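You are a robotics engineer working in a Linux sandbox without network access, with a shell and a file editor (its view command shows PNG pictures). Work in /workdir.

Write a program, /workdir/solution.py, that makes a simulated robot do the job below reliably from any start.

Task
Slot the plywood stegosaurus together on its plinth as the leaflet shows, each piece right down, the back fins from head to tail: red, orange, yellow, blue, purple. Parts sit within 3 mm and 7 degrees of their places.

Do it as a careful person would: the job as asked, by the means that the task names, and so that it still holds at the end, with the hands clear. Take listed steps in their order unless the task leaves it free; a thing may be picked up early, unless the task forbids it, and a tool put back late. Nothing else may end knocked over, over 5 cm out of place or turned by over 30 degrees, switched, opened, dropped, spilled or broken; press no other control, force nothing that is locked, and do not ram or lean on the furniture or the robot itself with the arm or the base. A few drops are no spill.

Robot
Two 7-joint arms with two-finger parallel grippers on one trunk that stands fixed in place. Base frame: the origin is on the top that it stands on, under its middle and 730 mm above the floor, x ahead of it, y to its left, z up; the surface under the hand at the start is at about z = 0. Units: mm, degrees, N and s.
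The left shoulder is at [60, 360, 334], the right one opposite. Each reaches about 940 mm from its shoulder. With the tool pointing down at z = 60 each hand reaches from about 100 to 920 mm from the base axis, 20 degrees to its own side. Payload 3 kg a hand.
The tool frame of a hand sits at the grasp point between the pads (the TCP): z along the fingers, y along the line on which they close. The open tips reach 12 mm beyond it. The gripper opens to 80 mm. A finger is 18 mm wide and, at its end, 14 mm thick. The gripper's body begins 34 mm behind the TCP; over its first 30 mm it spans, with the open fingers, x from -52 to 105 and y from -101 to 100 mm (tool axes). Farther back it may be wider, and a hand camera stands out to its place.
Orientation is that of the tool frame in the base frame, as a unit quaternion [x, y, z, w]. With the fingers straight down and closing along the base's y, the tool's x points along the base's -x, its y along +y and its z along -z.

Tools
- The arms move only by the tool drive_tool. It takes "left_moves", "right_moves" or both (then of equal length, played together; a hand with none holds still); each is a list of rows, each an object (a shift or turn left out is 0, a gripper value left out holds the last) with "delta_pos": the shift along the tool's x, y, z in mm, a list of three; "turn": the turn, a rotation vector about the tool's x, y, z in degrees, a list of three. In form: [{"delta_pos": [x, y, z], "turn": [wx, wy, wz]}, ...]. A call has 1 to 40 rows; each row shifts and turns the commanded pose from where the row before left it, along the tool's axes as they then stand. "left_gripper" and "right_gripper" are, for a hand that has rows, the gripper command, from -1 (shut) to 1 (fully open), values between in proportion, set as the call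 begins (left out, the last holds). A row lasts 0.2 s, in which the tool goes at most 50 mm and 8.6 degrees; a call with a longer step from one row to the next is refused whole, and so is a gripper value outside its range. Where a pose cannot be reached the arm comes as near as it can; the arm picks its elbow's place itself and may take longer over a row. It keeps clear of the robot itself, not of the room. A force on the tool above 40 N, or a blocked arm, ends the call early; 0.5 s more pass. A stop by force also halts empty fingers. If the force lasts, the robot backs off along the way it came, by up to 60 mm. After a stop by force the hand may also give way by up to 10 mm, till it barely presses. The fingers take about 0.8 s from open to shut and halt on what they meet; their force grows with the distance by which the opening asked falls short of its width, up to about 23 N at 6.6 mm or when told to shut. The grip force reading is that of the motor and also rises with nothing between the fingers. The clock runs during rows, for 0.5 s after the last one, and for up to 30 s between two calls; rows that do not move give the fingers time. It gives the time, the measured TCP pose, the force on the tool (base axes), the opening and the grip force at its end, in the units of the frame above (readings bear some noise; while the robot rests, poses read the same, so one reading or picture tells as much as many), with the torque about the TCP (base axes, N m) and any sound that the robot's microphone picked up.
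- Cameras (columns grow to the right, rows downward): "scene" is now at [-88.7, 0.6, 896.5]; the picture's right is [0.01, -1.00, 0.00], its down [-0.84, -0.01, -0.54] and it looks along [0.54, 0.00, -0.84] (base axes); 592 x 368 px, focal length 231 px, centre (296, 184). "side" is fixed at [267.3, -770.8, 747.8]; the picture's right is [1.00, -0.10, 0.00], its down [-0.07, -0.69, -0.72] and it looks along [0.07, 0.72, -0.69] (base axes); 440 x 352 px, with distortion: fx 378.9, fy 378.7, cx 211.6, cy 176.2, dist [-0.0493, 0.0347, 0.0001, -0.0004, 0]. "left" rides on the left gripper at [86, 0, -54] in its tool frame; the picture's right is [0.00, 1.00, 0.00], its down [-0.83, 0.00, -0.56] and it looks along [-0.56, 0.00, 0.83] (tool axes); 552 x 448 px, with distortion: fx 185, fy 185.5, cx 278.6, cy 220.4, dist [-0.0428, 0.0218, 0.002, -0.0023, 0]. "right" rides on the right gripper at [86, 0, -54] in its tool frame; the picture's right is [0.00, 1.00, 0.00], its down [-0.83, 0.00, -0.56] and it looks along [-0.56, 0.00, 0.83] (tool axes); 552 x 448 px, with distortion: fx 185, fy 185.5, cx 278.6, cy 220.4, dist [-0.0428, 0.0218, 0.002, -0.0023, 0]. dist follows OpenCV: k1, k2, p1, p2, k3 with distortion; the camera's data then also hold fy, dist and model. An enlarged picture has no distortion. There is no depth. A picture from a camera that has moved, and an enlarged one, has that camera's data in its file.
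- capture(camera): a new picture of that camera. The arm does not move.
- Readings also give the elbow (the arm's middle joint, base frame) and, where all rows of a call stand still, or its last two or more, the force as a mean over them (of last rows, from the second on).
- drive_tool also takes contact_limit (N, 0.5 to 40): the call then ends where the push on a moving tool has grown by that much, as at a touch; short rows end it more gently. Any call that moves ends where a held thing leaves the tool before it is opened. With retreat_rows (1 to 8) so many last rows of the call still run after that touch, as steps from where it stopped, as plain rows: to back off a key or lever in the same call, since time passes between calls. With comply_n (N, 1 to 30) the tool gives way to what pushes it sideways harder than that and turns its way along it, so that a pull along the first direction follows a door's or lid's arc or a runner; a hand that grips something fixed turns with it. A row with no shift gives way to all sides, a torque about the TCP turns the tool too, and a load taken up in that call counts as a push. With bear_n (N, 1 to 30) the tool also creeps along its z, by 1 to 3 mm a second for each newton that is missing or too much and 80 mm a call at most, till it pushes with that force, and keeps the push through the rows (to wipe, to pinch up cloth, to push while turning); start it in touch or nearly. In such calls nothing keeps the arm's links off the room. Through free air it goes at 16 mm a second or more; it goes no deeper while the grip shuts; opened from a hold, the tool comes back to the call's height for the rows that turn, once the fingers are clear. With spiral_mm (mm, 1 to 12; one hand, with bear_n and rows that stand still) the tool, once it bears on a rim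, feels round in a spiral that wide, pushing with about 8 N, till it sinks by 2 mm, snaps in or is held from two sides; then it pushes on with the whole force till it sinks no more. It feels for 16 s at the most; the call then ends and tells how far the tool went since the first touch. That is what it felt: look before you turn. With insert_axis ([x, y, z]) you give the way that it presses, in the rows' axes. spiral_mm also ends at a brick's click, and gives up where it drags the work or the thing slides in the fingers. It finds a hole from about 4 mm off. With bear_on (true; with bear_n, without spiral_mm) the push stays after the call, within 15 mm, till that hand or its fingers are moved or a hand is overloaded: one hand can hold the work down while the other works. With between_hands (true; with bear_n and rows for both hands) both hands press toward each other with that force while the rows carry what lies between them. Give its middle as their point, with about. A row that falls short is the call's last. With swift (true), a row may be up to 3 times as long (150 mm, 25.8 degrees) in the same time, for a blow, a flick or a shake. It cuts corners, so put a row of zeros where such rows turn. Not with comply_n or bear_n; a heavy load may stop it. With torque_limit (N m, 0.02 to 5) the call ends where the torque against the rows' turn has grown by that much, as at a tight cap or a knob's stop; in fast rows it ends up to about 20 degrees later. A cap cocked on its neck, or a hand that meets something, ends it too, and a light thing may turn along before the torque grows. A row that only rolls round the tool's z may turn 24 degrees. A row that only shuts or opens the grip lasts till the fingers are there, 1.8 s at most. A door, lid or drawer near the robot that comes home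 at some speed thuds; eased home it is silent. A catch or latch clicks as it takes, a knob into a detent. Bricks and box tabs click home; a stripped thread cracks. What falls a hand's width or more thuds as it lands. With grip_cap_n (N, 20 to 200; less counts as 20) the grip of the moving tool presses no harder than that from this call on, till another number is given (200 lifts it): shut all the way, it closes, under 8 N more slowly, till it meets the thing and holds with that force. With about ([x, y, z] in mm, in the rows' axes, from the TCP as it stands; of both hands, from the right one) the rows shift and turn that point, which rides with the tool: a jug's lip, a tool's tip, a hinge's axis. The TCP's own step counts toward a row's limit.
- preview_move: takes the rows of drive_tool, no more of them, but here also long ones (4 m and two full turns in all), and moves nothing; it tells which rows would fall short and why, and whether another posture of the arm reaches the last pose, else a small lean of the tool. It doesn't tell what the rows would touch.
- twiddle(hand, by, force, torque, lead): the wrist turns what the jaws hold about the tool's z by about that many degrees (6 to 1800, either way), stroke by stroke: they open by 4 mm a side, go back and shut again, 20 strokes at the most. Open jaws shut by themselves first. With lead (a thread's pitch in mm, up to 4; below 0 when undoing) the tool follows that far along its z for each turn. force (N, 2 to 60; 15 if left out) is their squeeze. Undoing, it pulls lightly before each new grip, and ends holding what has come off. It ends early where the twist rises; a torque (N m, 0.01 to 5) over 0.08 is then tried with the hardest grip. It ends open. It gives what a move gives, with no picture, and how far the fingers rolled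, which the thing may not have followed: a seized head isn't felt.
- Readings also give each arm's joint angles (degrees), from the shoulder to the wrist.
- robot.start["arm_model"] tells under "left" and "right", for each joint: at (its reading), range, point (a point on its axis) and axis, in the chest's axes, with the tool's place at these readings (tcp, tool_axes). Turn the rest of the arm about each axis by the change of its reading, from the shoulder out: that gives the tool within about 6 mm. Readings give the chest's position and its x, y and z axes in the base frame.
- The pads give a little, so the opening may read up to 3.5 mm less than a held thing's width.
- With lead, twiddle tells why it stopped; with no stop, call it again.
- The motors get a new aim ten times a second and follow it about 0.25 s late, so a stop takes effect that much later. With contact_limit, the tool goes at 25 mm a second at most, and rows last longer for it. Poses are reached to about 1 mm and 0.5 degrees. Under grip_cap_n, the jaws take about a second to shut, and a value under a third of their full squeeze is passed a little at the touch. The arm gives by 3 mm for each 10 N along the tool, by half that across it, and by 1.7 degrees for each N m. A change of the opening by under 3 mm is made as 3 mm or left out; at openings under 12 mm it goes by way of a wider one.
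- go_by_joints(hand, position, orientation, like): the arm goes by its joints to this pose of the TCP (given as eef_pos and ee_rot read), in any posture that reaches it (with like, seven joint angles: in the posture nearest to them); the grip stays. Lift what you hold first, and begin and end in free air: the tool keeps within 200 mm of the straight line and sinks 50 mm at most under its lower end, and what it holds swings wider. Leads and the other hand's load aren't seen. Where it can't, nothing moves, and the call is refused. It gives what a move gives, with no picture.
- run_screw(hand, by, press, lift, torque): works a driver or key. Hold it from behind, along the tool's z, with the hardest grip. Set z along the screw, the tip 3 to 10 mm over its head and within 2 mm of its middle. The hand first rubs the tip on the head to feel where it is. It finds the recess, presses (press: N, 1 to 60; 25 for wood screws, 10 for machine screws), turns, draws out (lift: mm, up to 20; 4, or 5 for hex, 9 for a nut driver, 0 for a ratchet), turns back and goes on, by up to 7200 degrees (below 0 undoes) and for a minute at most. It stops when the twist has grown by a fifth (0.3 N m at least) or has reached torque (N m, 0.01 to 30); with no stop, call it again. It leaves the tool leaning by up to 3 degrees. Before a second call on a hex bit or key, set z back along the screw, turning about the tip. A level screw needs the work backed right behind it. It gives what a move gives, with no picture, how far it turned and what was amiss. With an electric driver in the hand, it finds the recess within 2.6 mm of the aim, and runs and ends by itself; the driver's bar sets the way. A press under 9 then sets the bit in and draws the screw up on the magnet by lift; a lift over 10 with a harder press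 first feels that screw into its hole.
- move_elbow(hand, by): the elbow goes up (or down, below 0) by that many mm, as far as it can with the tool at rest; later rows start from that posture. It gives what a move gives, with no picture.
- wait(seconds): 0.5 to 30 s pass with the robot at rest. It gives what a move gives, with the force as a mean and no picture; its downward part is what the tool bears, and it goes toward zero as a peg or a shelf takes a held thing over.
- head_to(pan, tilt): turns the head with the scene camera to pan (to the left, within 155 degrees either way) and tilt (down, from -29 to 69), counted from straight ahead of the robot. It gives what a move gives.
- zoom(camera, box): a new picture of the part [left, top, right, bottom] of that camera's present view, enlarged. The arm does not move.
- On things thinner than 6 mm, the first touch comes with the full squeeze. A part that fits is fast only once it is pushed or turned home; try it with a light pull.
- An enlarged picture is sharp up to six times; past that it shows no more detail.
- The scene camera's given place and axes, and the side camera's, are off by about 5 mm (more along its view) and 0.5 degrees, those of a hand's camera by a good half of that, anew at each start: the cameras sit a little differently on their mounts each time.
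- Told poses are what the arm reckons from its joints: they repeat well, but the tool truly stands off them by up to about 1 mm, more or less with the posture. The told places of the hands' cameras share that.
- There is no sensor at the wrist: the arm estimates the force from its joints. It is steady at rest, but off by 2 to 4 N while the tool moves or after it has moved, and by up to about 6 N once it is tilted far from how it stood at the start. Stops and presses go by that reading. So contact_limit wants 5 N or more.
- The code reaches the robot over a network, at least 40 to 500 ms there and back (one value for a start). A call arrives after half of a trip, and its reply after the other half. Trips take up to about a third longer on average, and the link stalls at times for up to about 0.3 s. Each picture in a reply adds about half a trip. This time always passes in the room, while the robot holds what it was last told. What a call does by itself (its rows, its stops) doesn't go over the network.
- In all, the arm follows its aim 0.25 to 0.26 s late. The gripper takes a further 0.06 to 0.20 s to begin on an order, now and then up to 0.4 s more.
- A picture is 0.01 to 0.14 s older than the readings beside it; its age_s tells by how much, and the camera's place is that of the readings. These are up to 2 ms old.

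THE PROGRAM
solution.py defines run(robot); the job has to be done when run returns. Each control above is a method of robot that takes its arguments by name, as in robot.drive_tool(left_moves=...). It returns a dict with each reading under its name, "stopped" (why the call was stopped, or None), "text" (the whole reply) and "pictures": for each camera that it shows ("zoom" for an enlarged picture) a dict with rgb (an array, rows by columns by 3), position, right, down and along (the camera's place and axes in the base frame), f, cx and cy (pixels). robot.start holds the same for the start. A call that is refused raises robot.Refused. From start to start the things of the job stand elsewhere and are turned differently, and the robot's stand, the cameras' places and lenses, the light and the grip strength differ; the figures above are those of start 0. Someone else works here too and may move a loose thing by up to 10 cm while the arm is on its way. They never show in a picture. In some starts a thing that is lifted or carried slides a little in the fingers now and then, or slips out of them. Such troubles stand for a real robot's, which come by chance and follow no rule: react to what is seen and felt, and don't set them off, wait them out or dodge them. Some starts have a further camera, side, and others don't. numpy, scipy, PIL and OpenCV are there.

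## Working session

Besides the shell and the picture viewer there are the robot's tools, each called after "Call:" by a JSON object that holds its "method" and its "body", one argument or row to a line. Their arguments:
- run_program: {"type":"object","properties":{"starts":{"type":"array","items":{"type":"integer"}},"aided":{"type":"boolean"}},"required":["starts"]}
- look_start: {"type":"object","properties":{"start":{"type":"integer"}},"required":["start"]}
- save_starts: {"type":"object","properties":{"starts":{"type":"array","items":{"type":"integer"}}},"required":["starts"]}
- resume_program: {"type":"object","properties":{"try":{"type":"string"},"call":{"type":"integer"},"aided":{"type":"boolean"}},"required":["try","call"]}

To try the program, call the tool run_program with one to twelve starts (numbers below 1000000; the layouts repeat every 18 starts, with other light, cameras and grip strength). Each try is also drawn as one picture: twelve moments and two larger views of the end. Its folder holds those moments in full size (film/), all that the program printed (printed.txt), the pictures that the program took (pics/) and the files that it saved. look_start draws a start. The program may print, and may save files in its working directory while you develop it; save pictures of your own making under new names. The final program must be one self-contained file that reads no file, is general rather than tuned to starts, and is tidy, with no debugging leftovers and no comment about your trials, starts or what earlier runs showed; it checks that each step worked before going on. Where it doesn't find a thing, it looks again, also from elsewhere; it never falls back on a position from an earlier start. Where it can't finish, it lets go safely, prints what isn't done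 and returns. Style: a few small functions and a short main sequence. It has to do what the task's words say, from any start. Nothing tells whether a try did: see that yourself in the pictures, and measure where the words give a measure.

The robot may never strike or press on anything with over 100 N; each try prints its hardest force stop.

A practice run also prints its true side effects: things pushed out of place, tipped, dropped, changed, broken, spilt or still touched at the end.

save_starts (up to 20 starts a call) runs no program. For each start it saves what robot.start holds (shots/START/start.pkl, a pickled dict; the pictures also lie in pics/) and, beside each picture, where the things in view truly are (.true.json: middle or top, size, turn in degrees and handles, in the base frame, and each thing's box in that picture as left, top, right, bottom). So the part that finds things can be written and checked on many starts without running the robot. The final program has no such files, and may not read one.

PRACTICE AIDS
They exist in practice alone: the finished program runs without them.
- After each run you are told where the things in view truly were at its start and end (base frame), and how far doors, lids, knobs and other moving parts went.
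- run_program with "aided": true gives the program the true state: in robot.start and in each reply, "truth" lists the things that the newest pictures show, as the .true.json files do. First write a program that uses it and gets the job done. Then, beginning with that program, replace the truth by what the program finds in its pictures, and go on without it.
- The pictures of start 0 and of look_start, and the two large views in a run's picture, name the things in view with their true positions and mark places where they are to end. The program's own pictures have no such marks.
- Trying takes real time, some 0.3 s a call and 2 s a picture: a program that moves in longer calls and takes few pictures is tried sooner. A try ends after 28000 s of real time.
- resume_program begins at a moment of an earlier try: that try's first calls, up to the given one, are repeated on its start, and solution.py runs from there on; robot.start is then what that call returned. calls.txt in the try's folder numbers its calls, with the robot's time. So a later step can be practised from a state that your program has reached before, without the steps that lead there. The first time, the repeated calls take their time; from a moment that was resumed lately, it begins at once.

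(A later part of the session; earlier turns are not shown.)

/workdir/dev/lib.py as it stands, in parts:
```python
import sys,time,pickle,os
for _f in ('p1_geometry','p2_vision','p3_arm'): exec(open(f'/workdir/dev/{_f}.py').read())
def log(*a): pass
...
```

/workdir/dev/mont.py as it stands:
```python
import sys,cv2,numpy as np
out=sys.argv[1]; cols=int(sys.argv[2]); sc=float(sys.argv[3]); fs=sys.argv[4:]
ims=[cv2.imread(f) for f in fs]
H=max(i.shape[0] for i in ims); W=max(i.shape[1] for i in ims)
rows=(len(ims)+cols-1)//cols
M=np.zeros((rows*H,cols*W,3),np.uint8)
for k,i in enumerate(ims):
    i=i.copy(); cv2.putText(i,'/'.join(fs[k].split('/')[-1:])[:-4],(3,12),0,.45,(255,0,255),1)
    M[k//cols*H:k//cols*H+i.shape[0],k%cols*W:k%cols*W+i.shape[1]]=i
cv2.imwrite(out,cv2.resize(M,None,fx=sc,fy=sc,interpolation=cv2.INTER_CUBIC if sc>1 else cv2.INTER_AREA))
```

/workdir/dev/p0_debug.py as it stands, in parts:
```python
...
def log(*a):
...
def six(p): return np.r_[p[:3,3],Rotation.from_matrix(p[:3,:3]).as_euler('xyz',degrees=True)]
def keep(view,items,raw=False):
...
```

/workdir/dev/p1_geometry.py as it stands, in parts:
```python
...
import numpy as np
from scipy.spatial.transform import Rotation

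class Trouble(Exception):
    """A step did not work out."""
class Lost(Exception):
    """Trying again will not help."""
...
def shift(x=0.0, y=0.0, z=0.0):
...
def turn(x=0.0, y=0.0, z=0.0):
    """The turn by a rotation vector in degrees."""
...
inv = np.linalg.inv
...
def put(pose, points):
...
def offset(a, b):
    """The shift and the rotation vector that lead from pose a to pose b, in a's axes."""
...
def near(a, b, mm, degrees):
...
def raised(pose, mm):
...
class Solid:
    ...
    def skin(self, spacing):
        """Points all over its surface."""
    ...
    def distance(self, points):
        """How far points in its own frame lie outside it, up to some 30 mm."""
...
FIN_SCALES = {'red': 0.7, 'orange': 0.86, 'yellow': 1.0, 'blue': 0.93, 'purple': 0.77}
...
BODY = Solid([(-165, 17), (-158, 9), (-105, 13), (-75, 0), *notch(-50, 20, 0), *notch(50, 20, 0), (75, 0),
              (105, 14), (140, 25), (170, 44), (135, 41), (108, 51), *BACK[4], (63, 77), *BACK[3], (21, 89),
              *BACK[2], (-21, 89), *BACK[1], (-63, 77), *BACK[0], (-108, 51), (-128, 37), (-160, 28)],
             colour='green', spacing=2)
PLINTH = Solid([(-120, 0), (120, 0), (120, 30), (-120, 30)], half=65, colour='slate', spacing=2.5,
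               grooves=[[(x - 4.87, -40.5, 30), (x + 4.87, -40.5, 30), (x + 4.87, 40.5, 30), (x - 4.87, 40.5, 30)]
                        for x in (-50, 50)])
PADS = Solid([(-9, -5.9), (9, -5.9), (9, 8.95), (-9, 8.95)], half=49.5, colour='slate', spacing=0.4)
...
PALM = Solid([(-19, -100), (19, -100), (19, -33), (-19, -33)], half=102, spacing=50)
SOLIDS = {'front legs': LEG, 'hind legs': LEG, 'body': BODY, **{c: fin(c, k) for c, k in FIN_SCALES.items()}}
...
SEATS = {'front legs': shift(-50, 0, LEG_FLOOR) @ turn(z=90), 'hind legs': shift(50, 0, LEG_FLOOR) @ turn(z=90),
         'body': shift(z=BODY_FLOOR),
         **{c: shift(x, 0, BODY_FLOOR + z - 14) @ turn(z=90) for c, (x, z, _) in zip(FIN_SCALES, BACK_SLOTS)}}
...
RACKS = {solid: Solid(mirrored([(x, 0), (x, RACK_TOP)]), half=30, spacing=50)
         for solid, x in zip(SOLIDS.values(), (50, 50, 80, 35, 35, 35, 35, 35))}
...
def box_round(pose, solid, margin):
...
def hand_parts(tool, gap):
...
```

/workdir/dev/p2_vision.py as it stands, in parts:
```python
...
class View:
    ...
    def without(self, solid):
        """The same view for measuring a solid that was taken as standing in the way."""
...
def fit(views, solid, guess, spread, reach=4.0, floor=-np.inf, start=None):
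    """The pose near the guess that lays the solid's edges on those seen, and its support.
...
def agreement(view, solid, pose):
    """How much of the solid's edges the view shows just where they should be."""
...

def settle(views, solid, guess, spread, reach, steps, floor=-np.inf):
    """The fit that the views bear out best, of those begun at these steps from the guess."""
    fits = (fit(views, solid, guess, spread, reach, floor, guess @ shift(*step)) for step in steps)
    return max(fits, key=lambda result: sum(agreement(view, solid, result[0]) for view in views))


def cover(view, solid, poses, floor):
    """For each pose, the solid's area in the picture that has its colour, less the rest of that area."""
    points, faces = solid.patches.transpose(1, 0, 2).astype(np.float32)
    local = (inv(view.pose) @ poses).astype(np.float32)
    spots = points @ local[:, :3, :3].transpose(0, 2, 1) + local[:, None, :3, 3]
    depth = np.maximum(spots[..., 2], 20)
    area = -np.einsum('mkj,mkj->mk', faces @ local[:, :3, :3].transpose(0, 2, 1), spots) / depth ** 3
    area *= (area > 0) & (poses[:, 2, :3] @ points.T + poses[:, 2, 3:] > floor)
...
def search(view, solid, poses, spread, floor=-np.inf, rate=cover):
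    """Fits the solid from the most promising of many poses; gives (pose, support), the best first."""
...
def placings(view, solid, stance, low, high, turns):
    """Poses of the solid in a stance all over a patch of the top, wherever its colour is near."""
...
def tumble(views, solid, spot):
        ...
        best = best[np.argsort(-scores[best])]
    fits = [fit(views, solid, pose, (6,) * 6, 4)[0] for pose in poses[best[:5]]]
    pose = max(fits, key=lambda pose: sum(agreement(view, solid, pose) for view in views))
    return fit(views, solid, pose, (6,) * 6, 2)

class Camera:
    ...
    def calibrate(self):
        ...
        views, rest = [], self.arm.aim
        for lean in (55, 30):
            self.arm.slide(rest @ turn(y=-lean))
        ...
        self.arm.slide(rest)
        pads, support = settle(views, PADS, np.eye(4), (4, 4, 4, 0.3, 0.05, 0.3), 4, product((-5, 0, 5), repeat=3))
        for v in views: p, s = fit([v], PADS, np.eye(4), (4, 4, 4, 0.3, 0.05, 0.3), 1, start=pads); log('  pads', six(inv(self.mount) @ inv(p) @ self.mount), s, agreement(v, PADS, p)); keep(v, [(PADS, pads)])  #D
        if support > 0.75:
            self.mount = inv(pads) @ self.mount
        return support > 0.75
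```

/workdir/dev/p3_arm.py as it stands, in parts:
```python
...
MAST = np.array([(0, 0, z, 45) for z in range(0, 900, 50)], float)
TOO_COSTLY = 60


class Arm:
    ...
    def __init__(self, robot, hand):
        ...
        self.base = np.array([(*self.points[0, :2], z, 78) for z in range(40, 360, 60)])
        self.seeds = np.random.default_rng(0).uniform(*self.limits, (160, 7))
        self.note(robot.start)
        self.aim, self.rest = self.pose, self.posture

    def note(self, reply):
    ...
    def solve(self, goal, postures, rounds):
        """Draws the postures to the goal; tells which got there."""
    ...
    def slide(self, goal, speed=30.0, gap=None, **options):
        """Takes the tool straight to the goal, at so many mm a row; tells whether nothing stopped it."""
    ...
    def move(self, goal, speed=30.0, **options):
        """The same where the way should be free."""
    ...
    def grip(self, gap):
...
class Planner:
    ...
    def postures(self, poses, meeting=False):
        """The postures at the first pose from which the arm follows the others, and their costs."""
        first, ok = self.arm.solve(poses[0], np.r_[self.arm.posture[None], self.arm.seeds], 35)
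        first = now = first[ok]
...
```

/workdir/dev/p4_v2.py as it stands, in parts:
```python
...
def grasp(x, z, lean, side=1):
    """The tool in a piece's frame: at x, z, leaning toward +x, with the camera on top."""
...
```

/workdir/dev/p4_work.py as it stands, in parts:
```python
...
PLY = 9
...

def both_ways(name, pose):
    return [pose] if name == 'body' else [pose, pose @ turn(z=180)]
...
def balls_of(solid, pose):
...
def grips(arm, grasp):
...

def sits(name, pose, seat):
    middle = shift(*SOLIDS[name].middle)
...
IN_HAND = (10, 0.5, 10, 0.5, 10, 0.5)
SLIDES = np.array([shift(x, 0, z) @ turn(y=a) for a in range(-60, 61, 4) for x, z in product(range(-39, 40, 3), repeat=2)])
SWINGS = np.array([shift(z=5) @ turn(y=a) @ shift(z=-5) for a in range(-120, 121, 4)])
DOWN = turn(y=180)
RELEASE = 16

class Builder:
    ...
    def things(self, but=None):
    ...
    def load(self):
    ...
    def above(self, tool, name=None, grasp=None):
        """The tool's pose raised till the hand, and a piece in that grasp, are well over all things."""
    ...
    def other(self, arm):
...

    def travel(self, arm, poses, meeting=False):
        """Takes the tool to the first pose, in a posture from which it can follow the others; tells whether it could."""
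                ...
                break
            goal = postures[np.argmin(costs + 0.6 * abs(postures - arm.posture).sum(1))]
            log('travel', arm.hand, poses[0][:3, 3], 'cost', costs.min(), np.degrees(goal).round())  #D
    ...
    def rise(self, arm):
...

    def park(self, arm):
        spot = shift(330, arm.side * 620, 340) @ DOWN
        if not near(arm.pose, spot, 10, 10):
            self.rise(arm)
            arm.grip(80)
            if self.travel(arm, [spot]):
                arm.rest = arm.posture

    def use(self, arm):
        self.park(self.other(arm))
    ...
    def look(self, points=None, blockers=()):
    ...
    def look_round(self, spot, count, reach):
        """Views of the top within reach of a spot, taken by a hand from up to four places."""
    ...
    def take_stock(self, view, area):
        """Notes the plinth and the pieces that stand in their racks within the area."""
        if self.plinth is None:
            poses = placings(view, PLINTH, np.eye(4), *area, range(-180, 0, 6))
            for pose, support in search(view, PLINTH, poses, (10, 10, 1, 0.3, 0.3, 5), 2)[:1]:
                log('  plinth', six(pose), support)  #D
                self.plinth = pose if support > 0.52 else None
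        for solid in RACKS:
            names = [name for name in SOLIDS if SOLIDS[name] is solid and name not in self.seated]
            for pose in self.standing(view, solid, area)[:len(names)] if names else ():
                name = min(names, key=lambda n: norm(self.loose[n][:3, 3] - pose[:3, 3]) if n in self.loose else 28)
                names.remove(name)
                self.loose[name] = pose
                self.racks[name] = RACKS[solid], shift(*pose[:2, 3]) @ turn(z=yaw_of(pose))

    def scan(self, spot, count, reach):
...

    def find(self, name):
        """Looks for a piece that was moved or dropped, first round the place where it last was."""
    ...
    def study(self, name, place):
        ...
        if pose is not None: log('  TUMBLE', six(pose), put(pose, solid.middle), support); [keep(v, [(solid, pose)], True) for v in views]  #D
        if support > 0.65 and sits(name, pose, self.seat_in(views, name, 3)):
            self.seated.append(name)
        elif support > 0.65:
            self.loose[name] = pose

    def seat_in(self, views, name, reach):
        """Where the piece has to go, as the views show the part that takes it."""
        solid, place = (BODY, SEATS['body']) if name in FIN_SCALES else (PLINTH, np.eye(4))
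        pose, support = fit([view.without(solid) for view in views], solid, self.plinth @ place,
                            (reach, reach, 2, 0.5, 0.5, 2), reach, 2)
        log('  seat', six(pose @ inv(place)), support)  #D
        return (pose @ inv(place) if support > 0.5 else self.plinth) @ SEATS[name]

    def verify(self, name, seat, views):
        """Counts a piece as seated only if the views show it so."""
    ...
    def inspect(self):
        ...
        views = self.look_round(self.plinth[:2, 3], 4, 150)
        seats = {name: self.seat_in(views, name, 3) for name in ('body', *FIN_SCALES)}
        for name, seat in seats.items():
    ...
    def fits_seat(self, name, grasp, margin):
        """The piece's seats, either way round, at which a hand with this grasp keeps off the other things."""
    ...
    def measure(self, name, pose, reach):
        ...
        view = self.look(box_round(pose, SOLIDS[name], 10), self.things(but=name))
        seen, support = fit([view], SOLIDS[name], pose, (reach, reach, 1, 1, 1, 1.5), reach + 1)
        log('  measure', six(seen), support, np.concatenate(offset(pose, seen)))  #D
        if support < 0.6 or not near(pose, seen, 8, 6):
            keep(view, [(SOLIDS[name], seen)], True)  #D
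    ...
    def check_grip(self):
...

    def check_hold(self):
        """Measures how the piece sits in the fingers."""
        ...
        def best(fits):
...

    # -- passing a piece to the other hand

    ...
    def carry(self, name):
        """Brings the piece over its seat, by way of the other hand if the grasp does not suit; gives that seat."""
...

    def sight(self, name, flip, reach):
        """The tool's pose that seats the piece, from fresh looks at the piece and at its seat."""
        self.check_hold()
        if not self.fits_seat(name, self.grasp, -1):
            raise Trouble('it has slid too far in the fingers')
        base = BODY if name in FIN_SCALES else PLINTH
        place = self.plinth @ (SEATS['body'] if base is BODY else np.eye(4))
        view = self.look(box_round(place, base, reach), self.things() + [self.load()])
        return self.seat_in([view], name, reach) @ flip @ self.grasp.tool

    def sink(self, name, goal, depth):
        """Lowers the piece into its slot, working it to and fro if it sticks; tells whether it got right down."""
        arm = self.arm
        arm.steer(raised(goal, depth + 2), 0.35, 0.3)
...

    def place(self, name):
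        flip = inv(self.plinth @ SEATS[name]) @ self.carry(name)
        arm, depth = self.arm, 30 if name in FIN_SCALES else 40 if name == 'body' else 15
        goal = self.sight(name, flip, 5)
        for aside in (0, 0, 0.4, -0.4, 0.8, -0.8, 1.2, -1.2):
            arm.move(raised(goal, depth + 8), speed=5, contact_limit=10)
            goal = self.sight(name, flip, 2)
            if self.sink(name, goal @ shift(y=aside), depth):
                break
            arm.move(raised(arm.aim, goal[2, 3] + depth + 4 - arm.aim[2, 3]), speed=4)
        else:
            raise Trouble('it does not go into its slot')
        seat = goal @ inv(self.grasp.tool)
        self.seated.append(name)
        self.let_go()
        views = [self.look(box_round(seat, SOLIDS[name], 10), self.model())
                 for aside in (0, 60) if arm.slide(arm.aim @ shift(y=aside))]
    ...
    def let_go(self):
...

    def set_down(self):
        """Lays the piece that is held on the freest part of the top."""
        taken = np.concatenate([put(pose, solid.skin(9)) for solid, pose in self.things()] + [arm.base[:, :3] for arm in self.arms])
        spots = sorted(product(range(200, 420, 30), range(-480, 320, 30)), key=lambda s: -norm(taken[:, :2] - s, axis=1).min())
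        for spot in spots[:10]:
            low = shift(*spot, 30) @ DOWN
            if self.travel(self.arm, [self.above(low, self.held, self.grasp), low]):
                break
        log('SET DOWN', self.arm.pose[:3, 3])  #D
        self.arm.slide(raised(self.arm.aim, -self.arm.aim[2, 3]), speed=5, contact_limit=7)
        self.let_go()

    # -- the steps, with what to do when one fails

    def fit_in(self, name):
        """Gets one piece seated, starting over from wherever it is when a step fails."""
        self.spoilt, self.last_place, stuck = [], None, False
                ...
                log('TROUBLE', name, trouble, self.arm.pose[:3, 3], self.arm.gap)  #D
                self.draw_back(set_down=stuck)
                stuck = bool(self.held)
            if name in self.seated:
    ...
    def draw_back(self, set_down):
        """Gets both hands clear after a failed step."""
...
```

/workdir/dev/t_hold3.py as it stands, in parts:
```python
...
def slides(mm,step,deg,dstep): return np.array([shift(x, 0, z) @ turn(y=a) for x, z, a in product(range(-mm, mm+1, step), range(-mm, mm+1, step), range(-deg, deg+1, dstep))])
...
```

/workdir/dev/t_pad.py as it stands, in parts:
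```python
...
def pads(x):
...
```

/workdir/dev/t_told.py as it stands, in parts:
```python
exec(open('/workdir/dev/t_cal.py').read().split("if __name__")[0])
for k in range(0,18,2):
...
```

```bash
cd /workdir; for d in runs/025_*; do echo $d; grep -E 'pads|calibr|STOP' $d/log.txt; done; python dev/mont.py pics/m.png 4 0.7 runs/025_start24/k00[1-4].jpg runs/025_start28/k00[1-4].jpg runs/025_start103/k00[1-4].jpg
```

```text
runs/025_start100
  pads [ 1.6  -0.55 -7.67 -0.01  0.05  0.11] 1.0 114.0
  pads [ 1.69 -0.55 -7.65 -0.01 -0.    0.12] 1.0 114.0
calibrated left [ 1.7  -0.58 -7.65 -0.02 -0.    0.12]
  pads [ 0.74 -1.3   1.36 -0.01  0.01  0.05] 0.95 114.0
  pads [ 0.83 -1.31  1.36 -0.01 -0.01  0.06] 1.0 114.0
calibrated right [ 0.82 -1.32  1.37 -0.02 -0.02  0.06]
runs/025_start101
  pads [ 1.26 -2.19  0.68  0.01  0.01 -0.37] 1.0 114.0
  pads [ 1.28 -2.22  0.68  0.01  0.   -0.36] 1.0 114.0
calibrated left [ 1.16 -2.19  0.68  0.01  0.05 -0.39]
  pads [ 1.88  2.96 -0.81 -0.01  0.01 -0.27] 0.82 114.0
  pads [ 2.07  2.93 -0.83 -0.   -0.07 -0.26] 1.0 114.0
calibrated right [ 1.94  2.94 -0.82 -0.01 -0.02 -0.27]
runs/025_start102
  pads [-0.05 -0.64  2.98  0.    0.1  -0.14] 1.0 114.0
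  pads [-0.12 -0.65  2.95  0.01  0.13 -0.16] 1.0 114.0
calibrated left [-0.2  -0.64  2.96  0.01  0.16 -0.17]
  pads [ 2.01 -1.12 -1.05  0.01 -0.04  0.12] 0.72 114.0
  pads [ 2.17 -1.13 -1.06  0.01 -0.11  0.15] 1.0 114.0
calibrated right [ 2.33 -1.11 -1.06  0.02 -0.17  0.19]
runs/025_start103
  pads [-1.    0.47 -0.76 -0.02 -0.09  0.15] 1.0 114.0
  pads [-1.07  0.47 -0.77 -0.01 -0.06  0.17] 1.0 114.0
calibrated left [-0.93  0.45 -0.76 -0.03 -0.11  0.18]
  pads [-1.61 -1.07  0.33  0.   -0.27  0.08] 0.94 114.0
  pads [-1.53 -1.06  0.3   0.01 -0.3   0.13] 1.0 114.0
calibrated right [-1.49 -1.05  0.31  0.01 -0.32  0.12]
runs/025_start20
  pads [ 2.85  0.78 -4.47 -0.01  0.08  0.1 ] 1.0 114.0
  pads [ 2.9   0.78 -4.46 -0.01  0.03  0.11] 1.0 114.0
calibrated left [ 2.86  0.76 -4.46 -0.03  0.07  0.11]
  pads [-0.05  1.24 -1.36 -0.   -0.06  0.11] 0.71 114.0
  pads [ 0.05  1.23 -1.35  0.   -0.08  0.12] 1.0 114.0
calibrated right [ 0.1   1.23 -1.36 -0.   -0.12  0.13]
runs/025_start21
  pads [-0.36 -2.74  2.79  0.01  0.05  0.24] 1.0 114.0
  pads [-0.34 -2.73  2.74  0.01  0.04  0.23] 1.0 114.0
calibrated left [-0.36 -2.72  2.76  0.02  0.05  0.24]
  pads [ 1.64  1.16 -9.05 -0.01 -0.05 -0.13] 0.72 114.0
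  pads [ 1.82  1.14 -9.09 -0.01 -0.13 -0.09] 1.0 113.99
calibrated right [ 1.82  1.14 -9.06 -0.02 -0.13 -0.1 ]
runs/025_start24
  pads [ 2.81  3.72  3.43 -0.01  0.19 -0.3 ] 1.0 114.0
  pads [ 2.75  3.72  3.38 -0.    0.21 -0.32] 1.0 114.0
calibrated left [ 2.62  3.71  3.41 -0.01  0.27 -0.34]
  pads [ 0.29  0.97  2.61 -0.01 -0.25  0.03] 0.91 114.0
  pads [ 0.17  0.96  2.59 -0.01 -0.2  -0.  ] 1.0 114.0
calibrated right [ 0.35  0.95  2.61 -0.02 -0.27  0.04]
runs/025_start28
  pads [-1.98 -1.3   8.11  0.01  0.34  0.21] 1.0 114.0
  pads [-1.79 -1.34  8.14  0.01  0.25  0.25] 1.0 114.0
calibrated left [-1.94 -1.3   8.12  0.02  0.32  0.22]
  pads [ 1.46  2.75 -0.93 -0.01  0.09 -0.22] 0.97 114.0
  pads [ 1.43  2.73 -0.97 -0.01  0.1  -0.21] 1.0 114.0
calibrated right [ 1.3   2.72 -0.94 -0.02  0.16 -0.23]
```

View /workdir/pics/m.png

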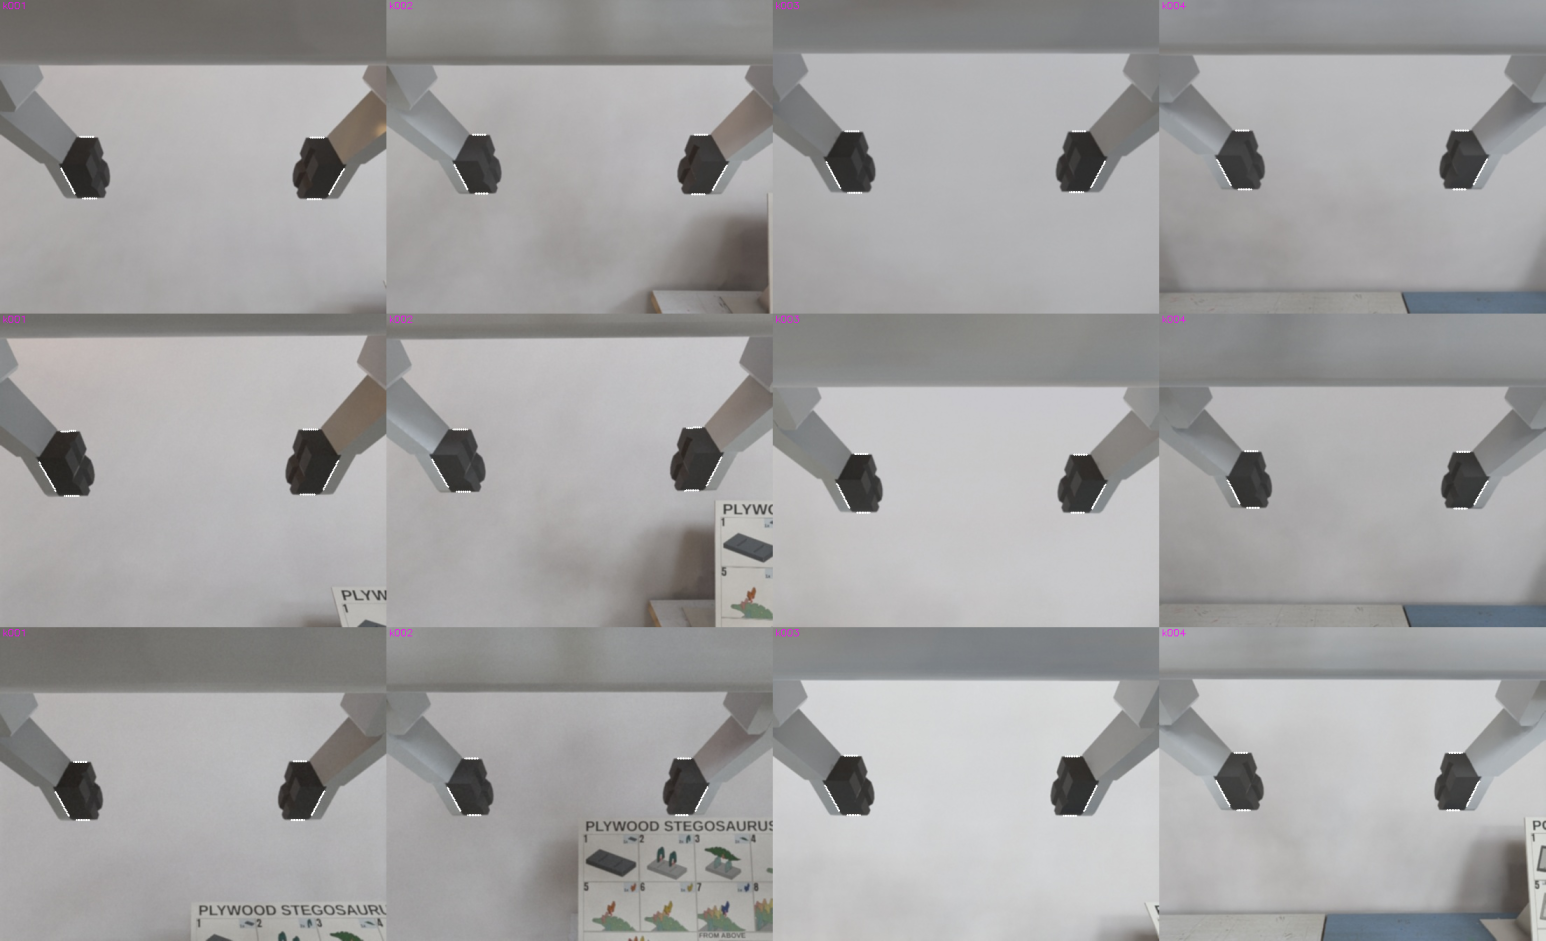

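```bash
cd /workdir; for k in '  seat ' '  measure' '  seated' '  hold' '  plinth' '  seen'; do echo "$k: $(cat $(ls -d runs/02[23]_* | grep -v -E 'start(24|28)' | sed 's|$|/log.txt|') | grep "^$k" | python -c "
import sys,re,numpy as np
v=[]
for l in sys.stdin:
    m=re.search(r'\] ([0-9.]+)',l) or re.search(r' ([0-9.]+)$',l.strip())
    v.append(float(m.group(1)))
print(len(v),np.sort(v)[:14],np.percentile(v,[10,50]))")"; done; grep -h TROUBLE runs/02[23]_*/log.txt | cut -d'[' -f1 | sed -E 's/TROUBLE (front legs|hind legs|[a-z]+) //' | sort | uniq -c
```

```text
  seat : 317 [0.   0.   0.   0.   0.   0.   0.   0.   0.62 0.64 0.66 0.69 0.69 0.7 ] [0.776 0.95 ]
  measure: 247 [0.11 0.72 0.81 0.82 0.83 0.86 0.88 0.88 0.89 0.89 0.89 0.9  0.91 0.91] [0.93 0.99]
  seated: 172 [0.84 0.88 0.9  0.91 0.92 0.93 0.93 0.93 0.93 0.94 0.94 0.94 0.94 0.94] [0.94 0.99]
  hold: 366 [0.59 0.59 0.59 0.6  0.61 0.62 0.63 0.65 0.65 0.65 0.67 0.69 0.7  0.73] [0.91 0.99]
  plinth: 28 [0.58 0.58 0.6  0.6  0.63 0.66 0.68 0.68 0.69 0.7  0.73 0.74 0.74 0.78] [0.6  0.78]
  seen: 322 [0.73 0.74 0.74 0.74 0.76 0.77 0.77 0.8  0.81 0.82 0.82 0.82 0.83 0.83] [0.87 0.94]
      8 it does not go into its slot 
     13 it is not where it was seen 
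      9 it slipped out of the fingers 
     11 no hand gets at it 
      1 the left arm was stopped on its way (stopped (left hand): the force on the tool passed its limit at 103 N (the readings are from after the stop); the commanded pose is now the measured one) 
      1 the left hand did not get there (None) 
      1 the left hand did not get there (stopped in row 6 (left hand): the held thing left the tool; the commanded pose is now the measured one) 
      1 the right arm was stopped on its way (stopped (right hand): the held thing left the tool; the commanded pose is now the measured one) 
```

```bash
cd /workdir; grep -E '^  seat .*\] 0.0$' -c runs/02[23]_*/log.txt | grep -v ':0'; for d in runs/022_* runs/023_start{18,19,20,21,22,23,25,26,27,29}; do n=$(grep -c TROUBLE $d/log.txt); [ $n -gt 0 ] && { echo $d; grep -E 'TROUBLE|TUMBLE|^options.* 0 ' $d/log.txt | cut -c1-130| uniq -c | head -12; }; done
```

```text
runs/022_start12/log.txt:3
runs/022_start8/log.txt:1
runs/023_start19/log.txt:2
runs/023_start23/log.txt:1
runs/023_start28/log.txt:4
runs/023_start29/log.txt:1
runs/022_start10
      1 TROUBLE red the left arm was stopped on its way (stopped (left hand): the force on the tool passed its limit at 103 N (the reading
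runs/022_start12
      1 TROUBLE orange it slipped out of the fingers [ 236.1 -424.6  239.6] 0.0
      1   TUMBLE [ 248.75 -478.71    5.53   90.34    0.04    4.18] [ 250.94 -508.72    5.35] 0.87 [0.73, 0.87, 0.78, 0.82]
      1 TROUBLE orange it slipped out of the fingers [ 251.5 -518.8  209.7] 0.0
      1   TUMBLE [ 272.68 -467.3     5.4    90.1     0.73  -46.45] [ 250.87 -488.03    5.35] 0.94 [0.79, 0.94, 0.9, 0.8]
      1 TROUBLE orange the right arm was stopped on its way (stopped (right hand): the held thing left the tool; the commanded pose is now
      1   TUMBLE [ 414.4  -202.01    5.49  -90.29    0.16  -82.65] [ 444.24 -198.16    5.34] 0.94 [0.82, 0.81, 0.75, 0.94]
runs/022_start3
      1 TROUBLE front legs the left hand did not get there (None) [252.6 -50.4 136.8] 8.3
runs/022_start8
      1 TROUBLE purple it slipped out of the fingers [ 311.  -244.3  190.9] 0.0
      1   TUMBLE [ 420.16 -335.71    4.85   90.02   -0.47 -164.47] [ 412.75 -309.05    4.84] 0.96 [0.76, 0.95, 0.89, 0.96]
runs/023_start19
      1 TROUBLE hind legs it slipped out of the fingers [224.2 128.  217.9] 0.0
      1 TROUBLE red it slipped out of the fingers [ 364.7 -345.5  235.8] 0.0
      1   TUMBLE [ 366.72 -346.19   31.46   -0.46   75.56  153.11] [ 344.35 -335.08   37.89] 0.99
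      1 TROUBLE blue it slipped out of the fingers [ 384.6 -306.   278. ] 0.0
      1   TUMBLE [ 432.86 -322.26    5.61   90.31   -0.2   106.48] [ 463.52 -313.19    5.44] 0.99
runs/023_start21
      1 TROUBLE hind legs the left hand did not get there (stopped in row 6 (left hand): the held thing left the tool; the commanded pose 
      1   TUMBLE [ 261.92 -155.11   35.82   90.12    0.07  179.04] [ 262.75 -105.62   35.71] 0.87
runs/023_start23
      1 TROUBLE front legs it slipped out of the fingers [374.7 354.7 217. ] 0.0
      1   TUMBLE [329.7  365.58  54.75 179.63 -74.06 167.59] [283.29 376.13  41.15] 0.97
      1 TROUBLE body it is not where it was seen [446.9  47.9 208.7] 79.6
      1 TROUBLE purple it slipped out of the fingers [ 414.4 -295.   278.3] 0.0
      1   TUMBLE [ 428.94 -301.3    28.9   -89.97   -0.16  175.57] [ 426.8  -328.89   28.92] 0.97
runs/023_start29
      1 TROUBLE orange it slipped out of the fingers [ 242.6 -401.8  238.8] 0.0
      1   TUMBLE [ 295.39 -387.11   12.74   80.44  -22.75 -148.11] [ 281.36 -360.89   17.35] 0.96
      1 TROUBLE yellow it does not go into its slot [306.8  -0.5 210.2] 9.1
      1 TROUBLE blue no hand gets at it [330.4 619.7 340.1] 80.2
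```

```bash
cd /workdir; sed -n '/options blue/,/seated blue/p' runs/023_start29/log.txt | cut -c1-210 | head -60; grep -c PREVIEW runs/023_*/log.txt | tr '\n' ' '; grep -m6 -B1 PREVIEW runs/023_start21/log.txt | cut -c1-330
```

```text
options blue 6 [(5.5, 'l', 9), (6.5, 'l', 9), (26.8, 'l', 9), (30.0, 'l', 9), (34.8, 'l', 9), (44.1, 'l', 9)]
travel right [ 330. -620.  340.] cost 0.0 [  87.   44. -137.  146.   30.   71.  -70.]
TROUBLE blue no hand gets at it [330.4 619.7 340.1] 80.2
travel right [ 327.08 -158.62  246.43] cost 11.51 [ 125.   36. -103.  137.   38.  100.   -4.]
  seen blue [ 201.4  -230.68   11.89    0.1     0.39    6.03] 0.93
  seen purple [ 213.57 -362.65   11.86    0.46    0.14    6.19] 0.87
  seen blue [ 202.51 -230.09   11.87    0.41    0.15    6.28] 0.93
  seen purple [ 213.46 -361.87   12.      0.34    1.15    5.53] 0.87
      (k18)
      (k19)
  hints [(0.4, array([ 203., -229.])), (0.35, array([ 221., -229.]))]
options blue 4 [(9.0, 'r', 9), (10.5, 'r', 9), (36.9, 'l', 9), (64.3, 'l', 9)]
travel right [ 224.52 -227.99  278.2 ] cost 4.43 [ 93. -83. -59. 162. -34. 100.  74.]
  chose right [ 202.51 -230.09   11.87    0.41    0.15    6.28] [ 22.   0.  45. 180. -25. 180.] 9 [ 0.  0. 45.]
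  measure [ 201.14 -232.43   12.11   -0.06    0.52    6.27] 0.99 [-1.62 -2.17  0.25 -0.47  0.37 -0.01]
  measure [ 202.15 -231.79   12.47   -0.14    0.34    6.17] 0.99 [ 1.08  0.52  0.37 -0.08 -0.18 -0.1 ]
  gripped 9.1 9 [-2.4  0.8  0.7] [-1.1  -0.6  -1.58  0.16  0.03  0.3 ]
  hold [ 0.25  0.61  0.68 -0.08 -0.27 -0.34] 1.0 113.97 9.1
travel right [312.42 -43.1  278.77] cost 0.0 [ 89. -15. -43. 138.   9.  70.  43.]
  hold [-0.19 -0.01  0.08  0.01 -0.22  0.01] 1.0 110.58 9.1
  seat [286.71  -0.68   0.27  -0.38  -0.11 -90.11] 0.98
  hold [ 0.01  0.    0.05 -0.06  0.05 -0.01] 0.99 110.64 9.1
  seat [287.15  -0.36   0.58  -0.41  -0.12 -90.12] 0.96
  down 0.44 [-2.3  0.8  2.1]
  seated blue 1.0
runs/023_start18/log.txt:0 runs/023_start19/log.txt:0 runs/023_start20/log.txt:0 runs/023_start21/log.txt:9 runs/023_start22/log.txt:0 runs/023_start23/log.txt:1 runs/023_start24/log.txt:0 runs/023_start25/log.txt:0 runs/023_start26/log.txt:0 runs/023_start27/log.txt:0 runs/023_start28/log.txt:0 runs/023_start29/log.txt:0 travel left [141.57 204.44 218.52] cost 15.59 [-28. -52.  58. 167.  49. 113.  -3.]
    PREVIEW 7 left hand would fall short: row 6, 7 (row 6: the arm would meet the robot's body; short by 20.0 mm and 0.0 degrees; no clear posture reaches the last pose from here; it does with the tool turned by [-3.0, 15.0, 0.0] degrees about the base axes)
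travel left [141.57 204.44 218.52] cost 17.83 [ -8. -37.  37. 170.  42.  99.  10.]
    PREVIEW 7 left hand would fall short: row 6, 7 (row 6: the arm would meet the robot's body; short by 20.0 mm and 0.0 degrees; no clear posture reaches the last pose from here; it does with the tool turned by [-3.0, 15.0, 0.0] degrees about the base axes)
travel left [141.57 204.44 218.52] cost 17.83 [ 11. -32.  17. 171.  36.  92.  17.]
    PREVIEW 7 left hand would fall short: row 6, 7 (row 6: the arm would meet the robot's body; short by 20.0 mm and 0.0 degrees; no clear posture reaches the last pose from here; it does with the tool turned by [-3.0, 15.0, 0.0] degrees about the base axes)
travel left [141.57 204.44 218.52] cost 17.83 [ 31. -32.  -5. 172.  29.  86.  25.]
    PREVIEW 7 left hand would fall short: row 6, 7 (row 6: the arm would meet the robot's body; short by 20.0 mm and 0.0 degrees; no clear posture reaches the last pose from here; it does with the tool turned by [-3.0, 15.0, 0.0] degrees about the base axes)
travel left [141.57 204.44 218.52] cost 17.02 [ -23.  -47.   53.  168.   47.  109. -179.]
    PREVIEW 7 left hand would fall short: row 6, 7 (row 6: the arm would meet the robot's body; short by 20.0 mm and 0.0 degrees; no clear posture reaches the last pose from here; it does with the tool turned by [9.0, 2.0, -12.0] degrees about the base axes)
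travel left [141.57 204.44 218.52] cost 17.02 [   6.  -33.   22.  171.   37.   94. -165.]
    PREVIEW 7 left hand would fall short: row 6, 7 (row 6: the arm would meet the robot's body; short by 20.0 mm and 0.0 degrees; no clear posture reaches the last pose from here; it does with the tool turned by [9.0, 2.0, -12.0] degrees about the base axes)
```

```bash
cd /workdir; cat > dev/ed.py <<'EOF'
def edit(path, *pairs):
    s=open(path).read()
    for a,b in zip(pairs[::2],pairs[1::2]):
        assert s.count(a)==1,(s.count(a),a)
        s=s.replace(a,b)
    open(path,'w').write(s)
def between(path,a,b):
    s=open(path).read(); i=s.index(a); return s[i:s.index(b,i)]
P1,P2,P3,P4=['/workdir/dev/'+n+'.py' for n in ('p1_geometry','p2_vision','p3_arm','p4_work')]
EOF
cp dev/p3_arm.py dev/p3_v4.py; python - <<'EOF'
exec(open('dev/ed.py').read())
edit(P2,'''        for v in views: p, s = fit([v], PADS, np.eye(4), (4, 4, 4, 0.3, 0.05, 0.3), 1, start=pads); log('  pads', six(inv(self.mount) @ inv(p) @ self.mount), s, agreement(v, PADS, p)); keep(v, [(PADS, pads)])  #D
        if support > 0.75:
            self.mount = inv(pads) @ self.mount
        return support > 0.75
''','''        log('  pads', support)  #D
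        if support > 0.7:
            self.mount = inv(pads) @ self.mount
''','for lean in (55, 30):','for lean in (45, 30):')
edit(P3,'TOO_COSTLY = 60\n','TOO_COSTLY = 60\nDOWN = turn(y=180)\n',
'''        self.seeds = np.random.default_rng(0).uniform(*self.limits, (160, 7))
        self.note(robot.start)
        self.aim, self.rest = self.pose, self.posture
''','''        self.seeds = np.random.default_rng(0).uniform(*self.limits, (160, 7)) * (0.7, 1, 0.5, 1, 1, 1, 1)
        self.berth = shift(330, self.side * 620, 340) @ DOWN
        postures, ok = self.solve(self.berth, self.seeds, 35)
        self.rest = min(postures[ok], key=lambda posture: abs(posture[2::2]).sum())
        self.note(robot.start)
        self.aim = self.pose
''','np.r_[self.arm.posture[None], self.arm.seeds]','np.r_[[self.arm.posture, self.arm.rest], self.arm.seeds]')
edit(P4,'DOWN = turn(y=180)\n','',
'def travel(self, arm, poses, meeting=False):','def travel(self, arm, poses, meeting=False, like=None):',
'0.6 * abs(postures - arm.posture).sum(1))]','0.6 * abs(postures - (arm.posture if like is None else like)).sum(1))]',
between(P4,'    def park(self, arm):','    def use('),'''    def park(self, arm):
        if not near(arm.pose, arm.berth, 10, 10):
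            self.rise(arm)
            arm.grip(80)
            self.travel(arm, [arm.berth], like=arm.rest)

''',
# plinth
between(P4,'        if self.plinth is None:\n            poses = placings','        for solid in RACKS'),'''        if self.plinth is None:
            self.plinth = plinth_in(view, area)
''',
between(P4,"        if self.plinth is None:\n            raise Trouble('the plinth is not","    def find(self"),'''        if self.plinth is None:
            raise Lost('the plinth is not to be seen')
        self.measure_plinth()

    def measure_plinth(self):
        spot = self.plinth[:2, 3]
        for view in self.look_round(spot, 1, 190):
            view, area = view.without(PLINTH), spot + np.array([[-110], [110]])
            guesses = [guess for guess in (self.plinth, plinth_in(view, area)) if guess is not None]
            self.plinth, support = best_of([fit([view], PLINTH, guess, (20, 20, 2, 0.3, 0.3, 3), 12, 2) for guess in guesses], [view], PLINTH)
            log('  plinth', six(self.plinth), support)  #D

''',
'''def sits(name, pose, seat):''','''def plinth_in(view, area):
    """The plinth's pose if the view shows it within the area, the head's end of the model to the left."""
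    poses = placings(view, PLINTH, np.eye(4), *area, range(-180, 0, 6))
    pose, support = (search(view, PLINTH, poses, (10, 10, 1, 0.3, 0.3, 5), 2) or [(None, 0)])[0]
    log('  plinth seen', pose is not None and six(pose), support)  #D
    return pose if support > 0.52 else None


def sits(name, pose, seat):''',
between(P4,'    def seat_in(self','    def verify('),'''    def seat_in(self, views, name, reach):
        """Where the piece has to go, as the views show the part that takes it, and their support."""
        solid, place = base_of(name)
        pose, support = settle([view.without(solid) for view in views], solid, self.plinth @ place,
                               (reach, reach, 2, 0.5, 0.5, 2), reach, around(reach if reach > 3 else 0), 2)
        log('  seat', six(pose @ inv(place)), support)  #D
        return (pose @ inv(place) if support > 0.5 else self.plinth) @ SEATS[name], support

''',
'sits(name, pose, self.seat_in(views, name, 3)):','sits(name, pose, self.seat_in(views, name, 3)[0]):',
"seats = {name: self.seat_in(views, name, 3) for name in","seats = {name: self.seat_in(views, name, 3)[0] for name in",
'def both_ways(name, pose):','''def base_of(name):
    """The part that takes a piece, and its place on the plinth."""
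    return (BODY, SEATS['body']) if name in FIN_SCALES else (PLINTH, np.eye(4))


def both_ways(name, pose):''',
# measure
'''seen, support = fit([view], SOLIDS[name], pose, (reach, reach, 1, 1, 1, 1.5), reach + 1)''',
'''seen, support = settle([view], SOLIDS[name], pose, (reach, reach, 1, 1, 1, 1.5), reach + 1, around(1.5 * reach))''',
'near(pose, seen, 8, 6)','near(pose, seen, 11, 6)',
between(P4,'    def check_hold(self):','    # -- passing'),'''    def slides(self):
        """The poses to which the held piece may have slid or swung between the pads."""
        solid, tool = SOLIDS[self.held], self.arm.pose
        poses = tool @ (SLIDES if self.grasp.width == PLY else SWINGS) @ inv(self.grasp.tool)
        return poses[solid.distance((inv(poses) @ tool)[:, :3, 3]) < 7] if self.grasp.width == PLY else poses

    def check_hold(self):
        """Measures how the piece sits in the fingers; it counts as having slid only if the picture plainly says so."""
        self.check_grip()
        (solid, pose), by_face = self.load(), self.grasp.width == PLY
        view = self.look(box_round(pose, solid, 20) if by_face or solid is not BODY else None)
        if by_face:
            kept = settle([view], solid, self.load()[1], (2, 0.5, 2, 0.5, 0.15, 0.5), 2, around(1.5, 'xz'))
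            others = [settle([view], solid, pose, IN_HAND, 2, around(1.5, 'xz'))
                      for pose, _ in search(view, solid, self.slides(), IN_HAND, rate=band)[:3]]
        else:
            kept = fit([view], solid, self.load()[1], (3,) * 6, 3)
            others = search(view, solid, self.slides(), (3,) * 6)
        pose, support = best_of([kept, *others], [view], solid)
        log('    kept', kept[1], agreement(view, solid, kept[0]), 'best', support, agreement(view, solid, pose), np.concatenate(offset(kept[0], pose)))  #D
        if kept[1] > 0.8 and agreement(view, solid, kept[0]) > 0.9 * agreement(view, solid, pose):
            pose, support = kept
        slid = not near(self.grasp.tool, inv(pose) @ self.arm.pose, 2.5, 2.5)  #D
        log('  SLID' if slid else '  hold', np.concatenate(offset(self.grasp.tool, inv(pose) @ self.arm.pose)), support, self.arm.gap)  #D
        if slid or support < .8: keep(view, [(solid, pose)], True)  #D
        self.note_hold(pose, support > 0.4)

    def check_face(self):
        """Has the other hand look at the held piece's face: edge-on, its turn between the pads shows poorly."""
        self.rise(self.arm)
        arm, (solid, pose) = self.other(self.arm), self.load()
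        spot = shift(*pose[:3, 3]) @ shift(0, 330 * arm.side, 150) @ turn(z=-90 * arm.side) @ turn(y=155)
        if self.travel(arm, [spot]):
            view = self.cameras[arm].look(box_round(pose, solid, 30), hand_parts(self.arm.pose, self.arm.gap + 1))
            for pose, support in search(view, solid, self.slides(), (10, 0.5, 10, 0.5, 10, 0.5))[:1]:
                log('  FACE', np.concatenate(offset(self.grasp.tool, inv(pose) @ self.arm.pose)), support); keep(view, [(solid, pose)], True)  #D
                self.note_hold(pose, support > 0.6)
        self.park(arm)

    def note_hold(self, pose, sure):
        if sure:
            self.grasp = self.grasp._replace(tool=inv(pose) @ self.arm.pose)

''',
between(P4,'    def sight(self','    def sink('),'''    def sight(self, name, flip, reach):
        """The piece's seat, from fresh looks at the piece and at the part that takes it."""
        self.check_hold()
        if not self.fits_seat(name, self.grasp, -1):
            raise Trouble('it has slid too far in the fingers')
        solid, place = base_of(name)
        view = self.look(box_round(self.plinth @ place, solid, reach), self.things() + [self.load()])
        seat, support = self.seat_in([view], name, reach)
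        if support < 0.35:
            raise Trouble('its seat is not where it was seen')
        return seat @ flip

''',
between(P4,'    def place(self','        self.seated.append(name)\n        self.let_go()'),'''    def place(self, name):
        flip = inv(self.plinth @ SEATS[name]) @ self.carry(name)
        arm, depth = self.arm, 30 if name in FIN_SCALES else 40 if name == 'body' else 15
        seat = self.sight(name, flip, 5)
        for attempt, aside in enumerate(((0, 0), (0, 0), (0, 0.5), (0, -0.5), (2, 0), (-2, 0), (0, 1), (0, -1))):
            if name != 'body' and attempt == (1 if name in FIN_SCALES else 3):
                self.check_face()
            arm.move(raised(seat @ self.grasp.tool, depth + 8), speed=5, contact_limit=10)
            seat = self.sight(name, flip, 2)
            goal = seat @ shift(*aside) @ self.grasp.tool
            if self.sink(name, goal, depth):
                break
            arm.move(raised(arm.aim, goal[2, 3] + depth + 4 - arm.aim[2, 3]), speed=4)
        else:
            raise Trouble('it does not go into its slot')
''',
between(P4,'    def set_down(self','    # -- the steps'),'''    def set_down(self):
        """Stands the piece that is held on the freest part of the top."""
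        rim = [(x, y, 0) for x in (60, 500) for y in range(-600, 500, 20)]
        taken = cKDTree(np.concatenate([rim, *(put(pose, solid.skin(9)) for solid, pose in self.things()),
                                        *(balls_of(PALM, shift(*arm.base[0, :2]) @ turn(z=a))[:, :3] for arm in self.arms for a in (0, 90))])[:, :2])
        points = put(inv(self.grasp.tool), SOLIDS[self.held].skin(9))
        spots = [shift(x, y, 30) @ turn(z=yaw) @ DOWN for x, y, yaw in product(range(170, 400, 30), range(-500, 400, 30), (0, 90))]
        for spot in sorted(spots, key=lambda spot: -taken.query(put(spot, points)[:, :2])[0].min())[:10]:
            if self.travel(self.arm, [self.above(spot, self.held, self.grasp), spot]):
                break
        log('SET DOWN', self.arm.pose[:3, 3])  #D
        if grips(self.arm, self.grasp):
            self.arm.slide(raised(self.arm.aim, 15 - self.arm.aim[2, 3]), speed=5, contact_limit=7)
        self.let_go()

''',
'''                self.draw_back(set_down=stuck)
                stuck = bool(self.held)''','''                self.draw_back(set_down=stuck)
                stuck = bool(self.held)''')
edit(P2,between(P2,'def settle(','def cover('),'''def best_of(fits, views, solid):
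    return max(fits, key=lambda result: sum(agreement(view, solid, result[0]) for view in views))


def around(step, axes='xy'):
    """No shift, and shifts by a step either way along these axes."""
    return sorted(set(product(*((-step, 0, step) if axis in axes else (0,) for axis in 'xyz'))))


def settle(views, solid, guess, spread, reach, steps, floor=-np.inf):
    """The fit that the views bear out best, of those begun at these steps from the guess."""
    return best_of([fit(views, solid, guess, spread, reach, floor, guess @ shift(*step)) for step in steps], views, solid)


''','product((-5, 0, 5), repeat=3))',"around(5, 'xyz'))",
'''    fits = [fit(views, solid, pose, (6,) * 6, 4)[0] for pose in poses[best[:5]]]
    pose = max(fits, key=lambda pose: sum(agreement(view, solid, pose) for view in views))
''','''    pose, _ = best_of([fit(views, solid, pose, (6,) * 6, 4) for pose in poses[best[:5]]], views, solid)
''')
edit(P1,'from scipy.spatial.transform','from scipy.spatial import cKDTree\nfrom scipy.spatial.transform')
EOF
grep -n 'grasp._replace(tool=inv(self.loose.pop' dev/p4_work.py; grep -n "tool=inv(pose) @ taker.pose" dev/p4_work.py
```

```text
418:        self.held, self.grasp = name, grasp._replace(tool=inv(self.loose.pop(name)) @ arm.pose)
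537:        self.arm, self.grasp = taker, grasp._replace(tool=inv(pose) @ taker.pose)
```

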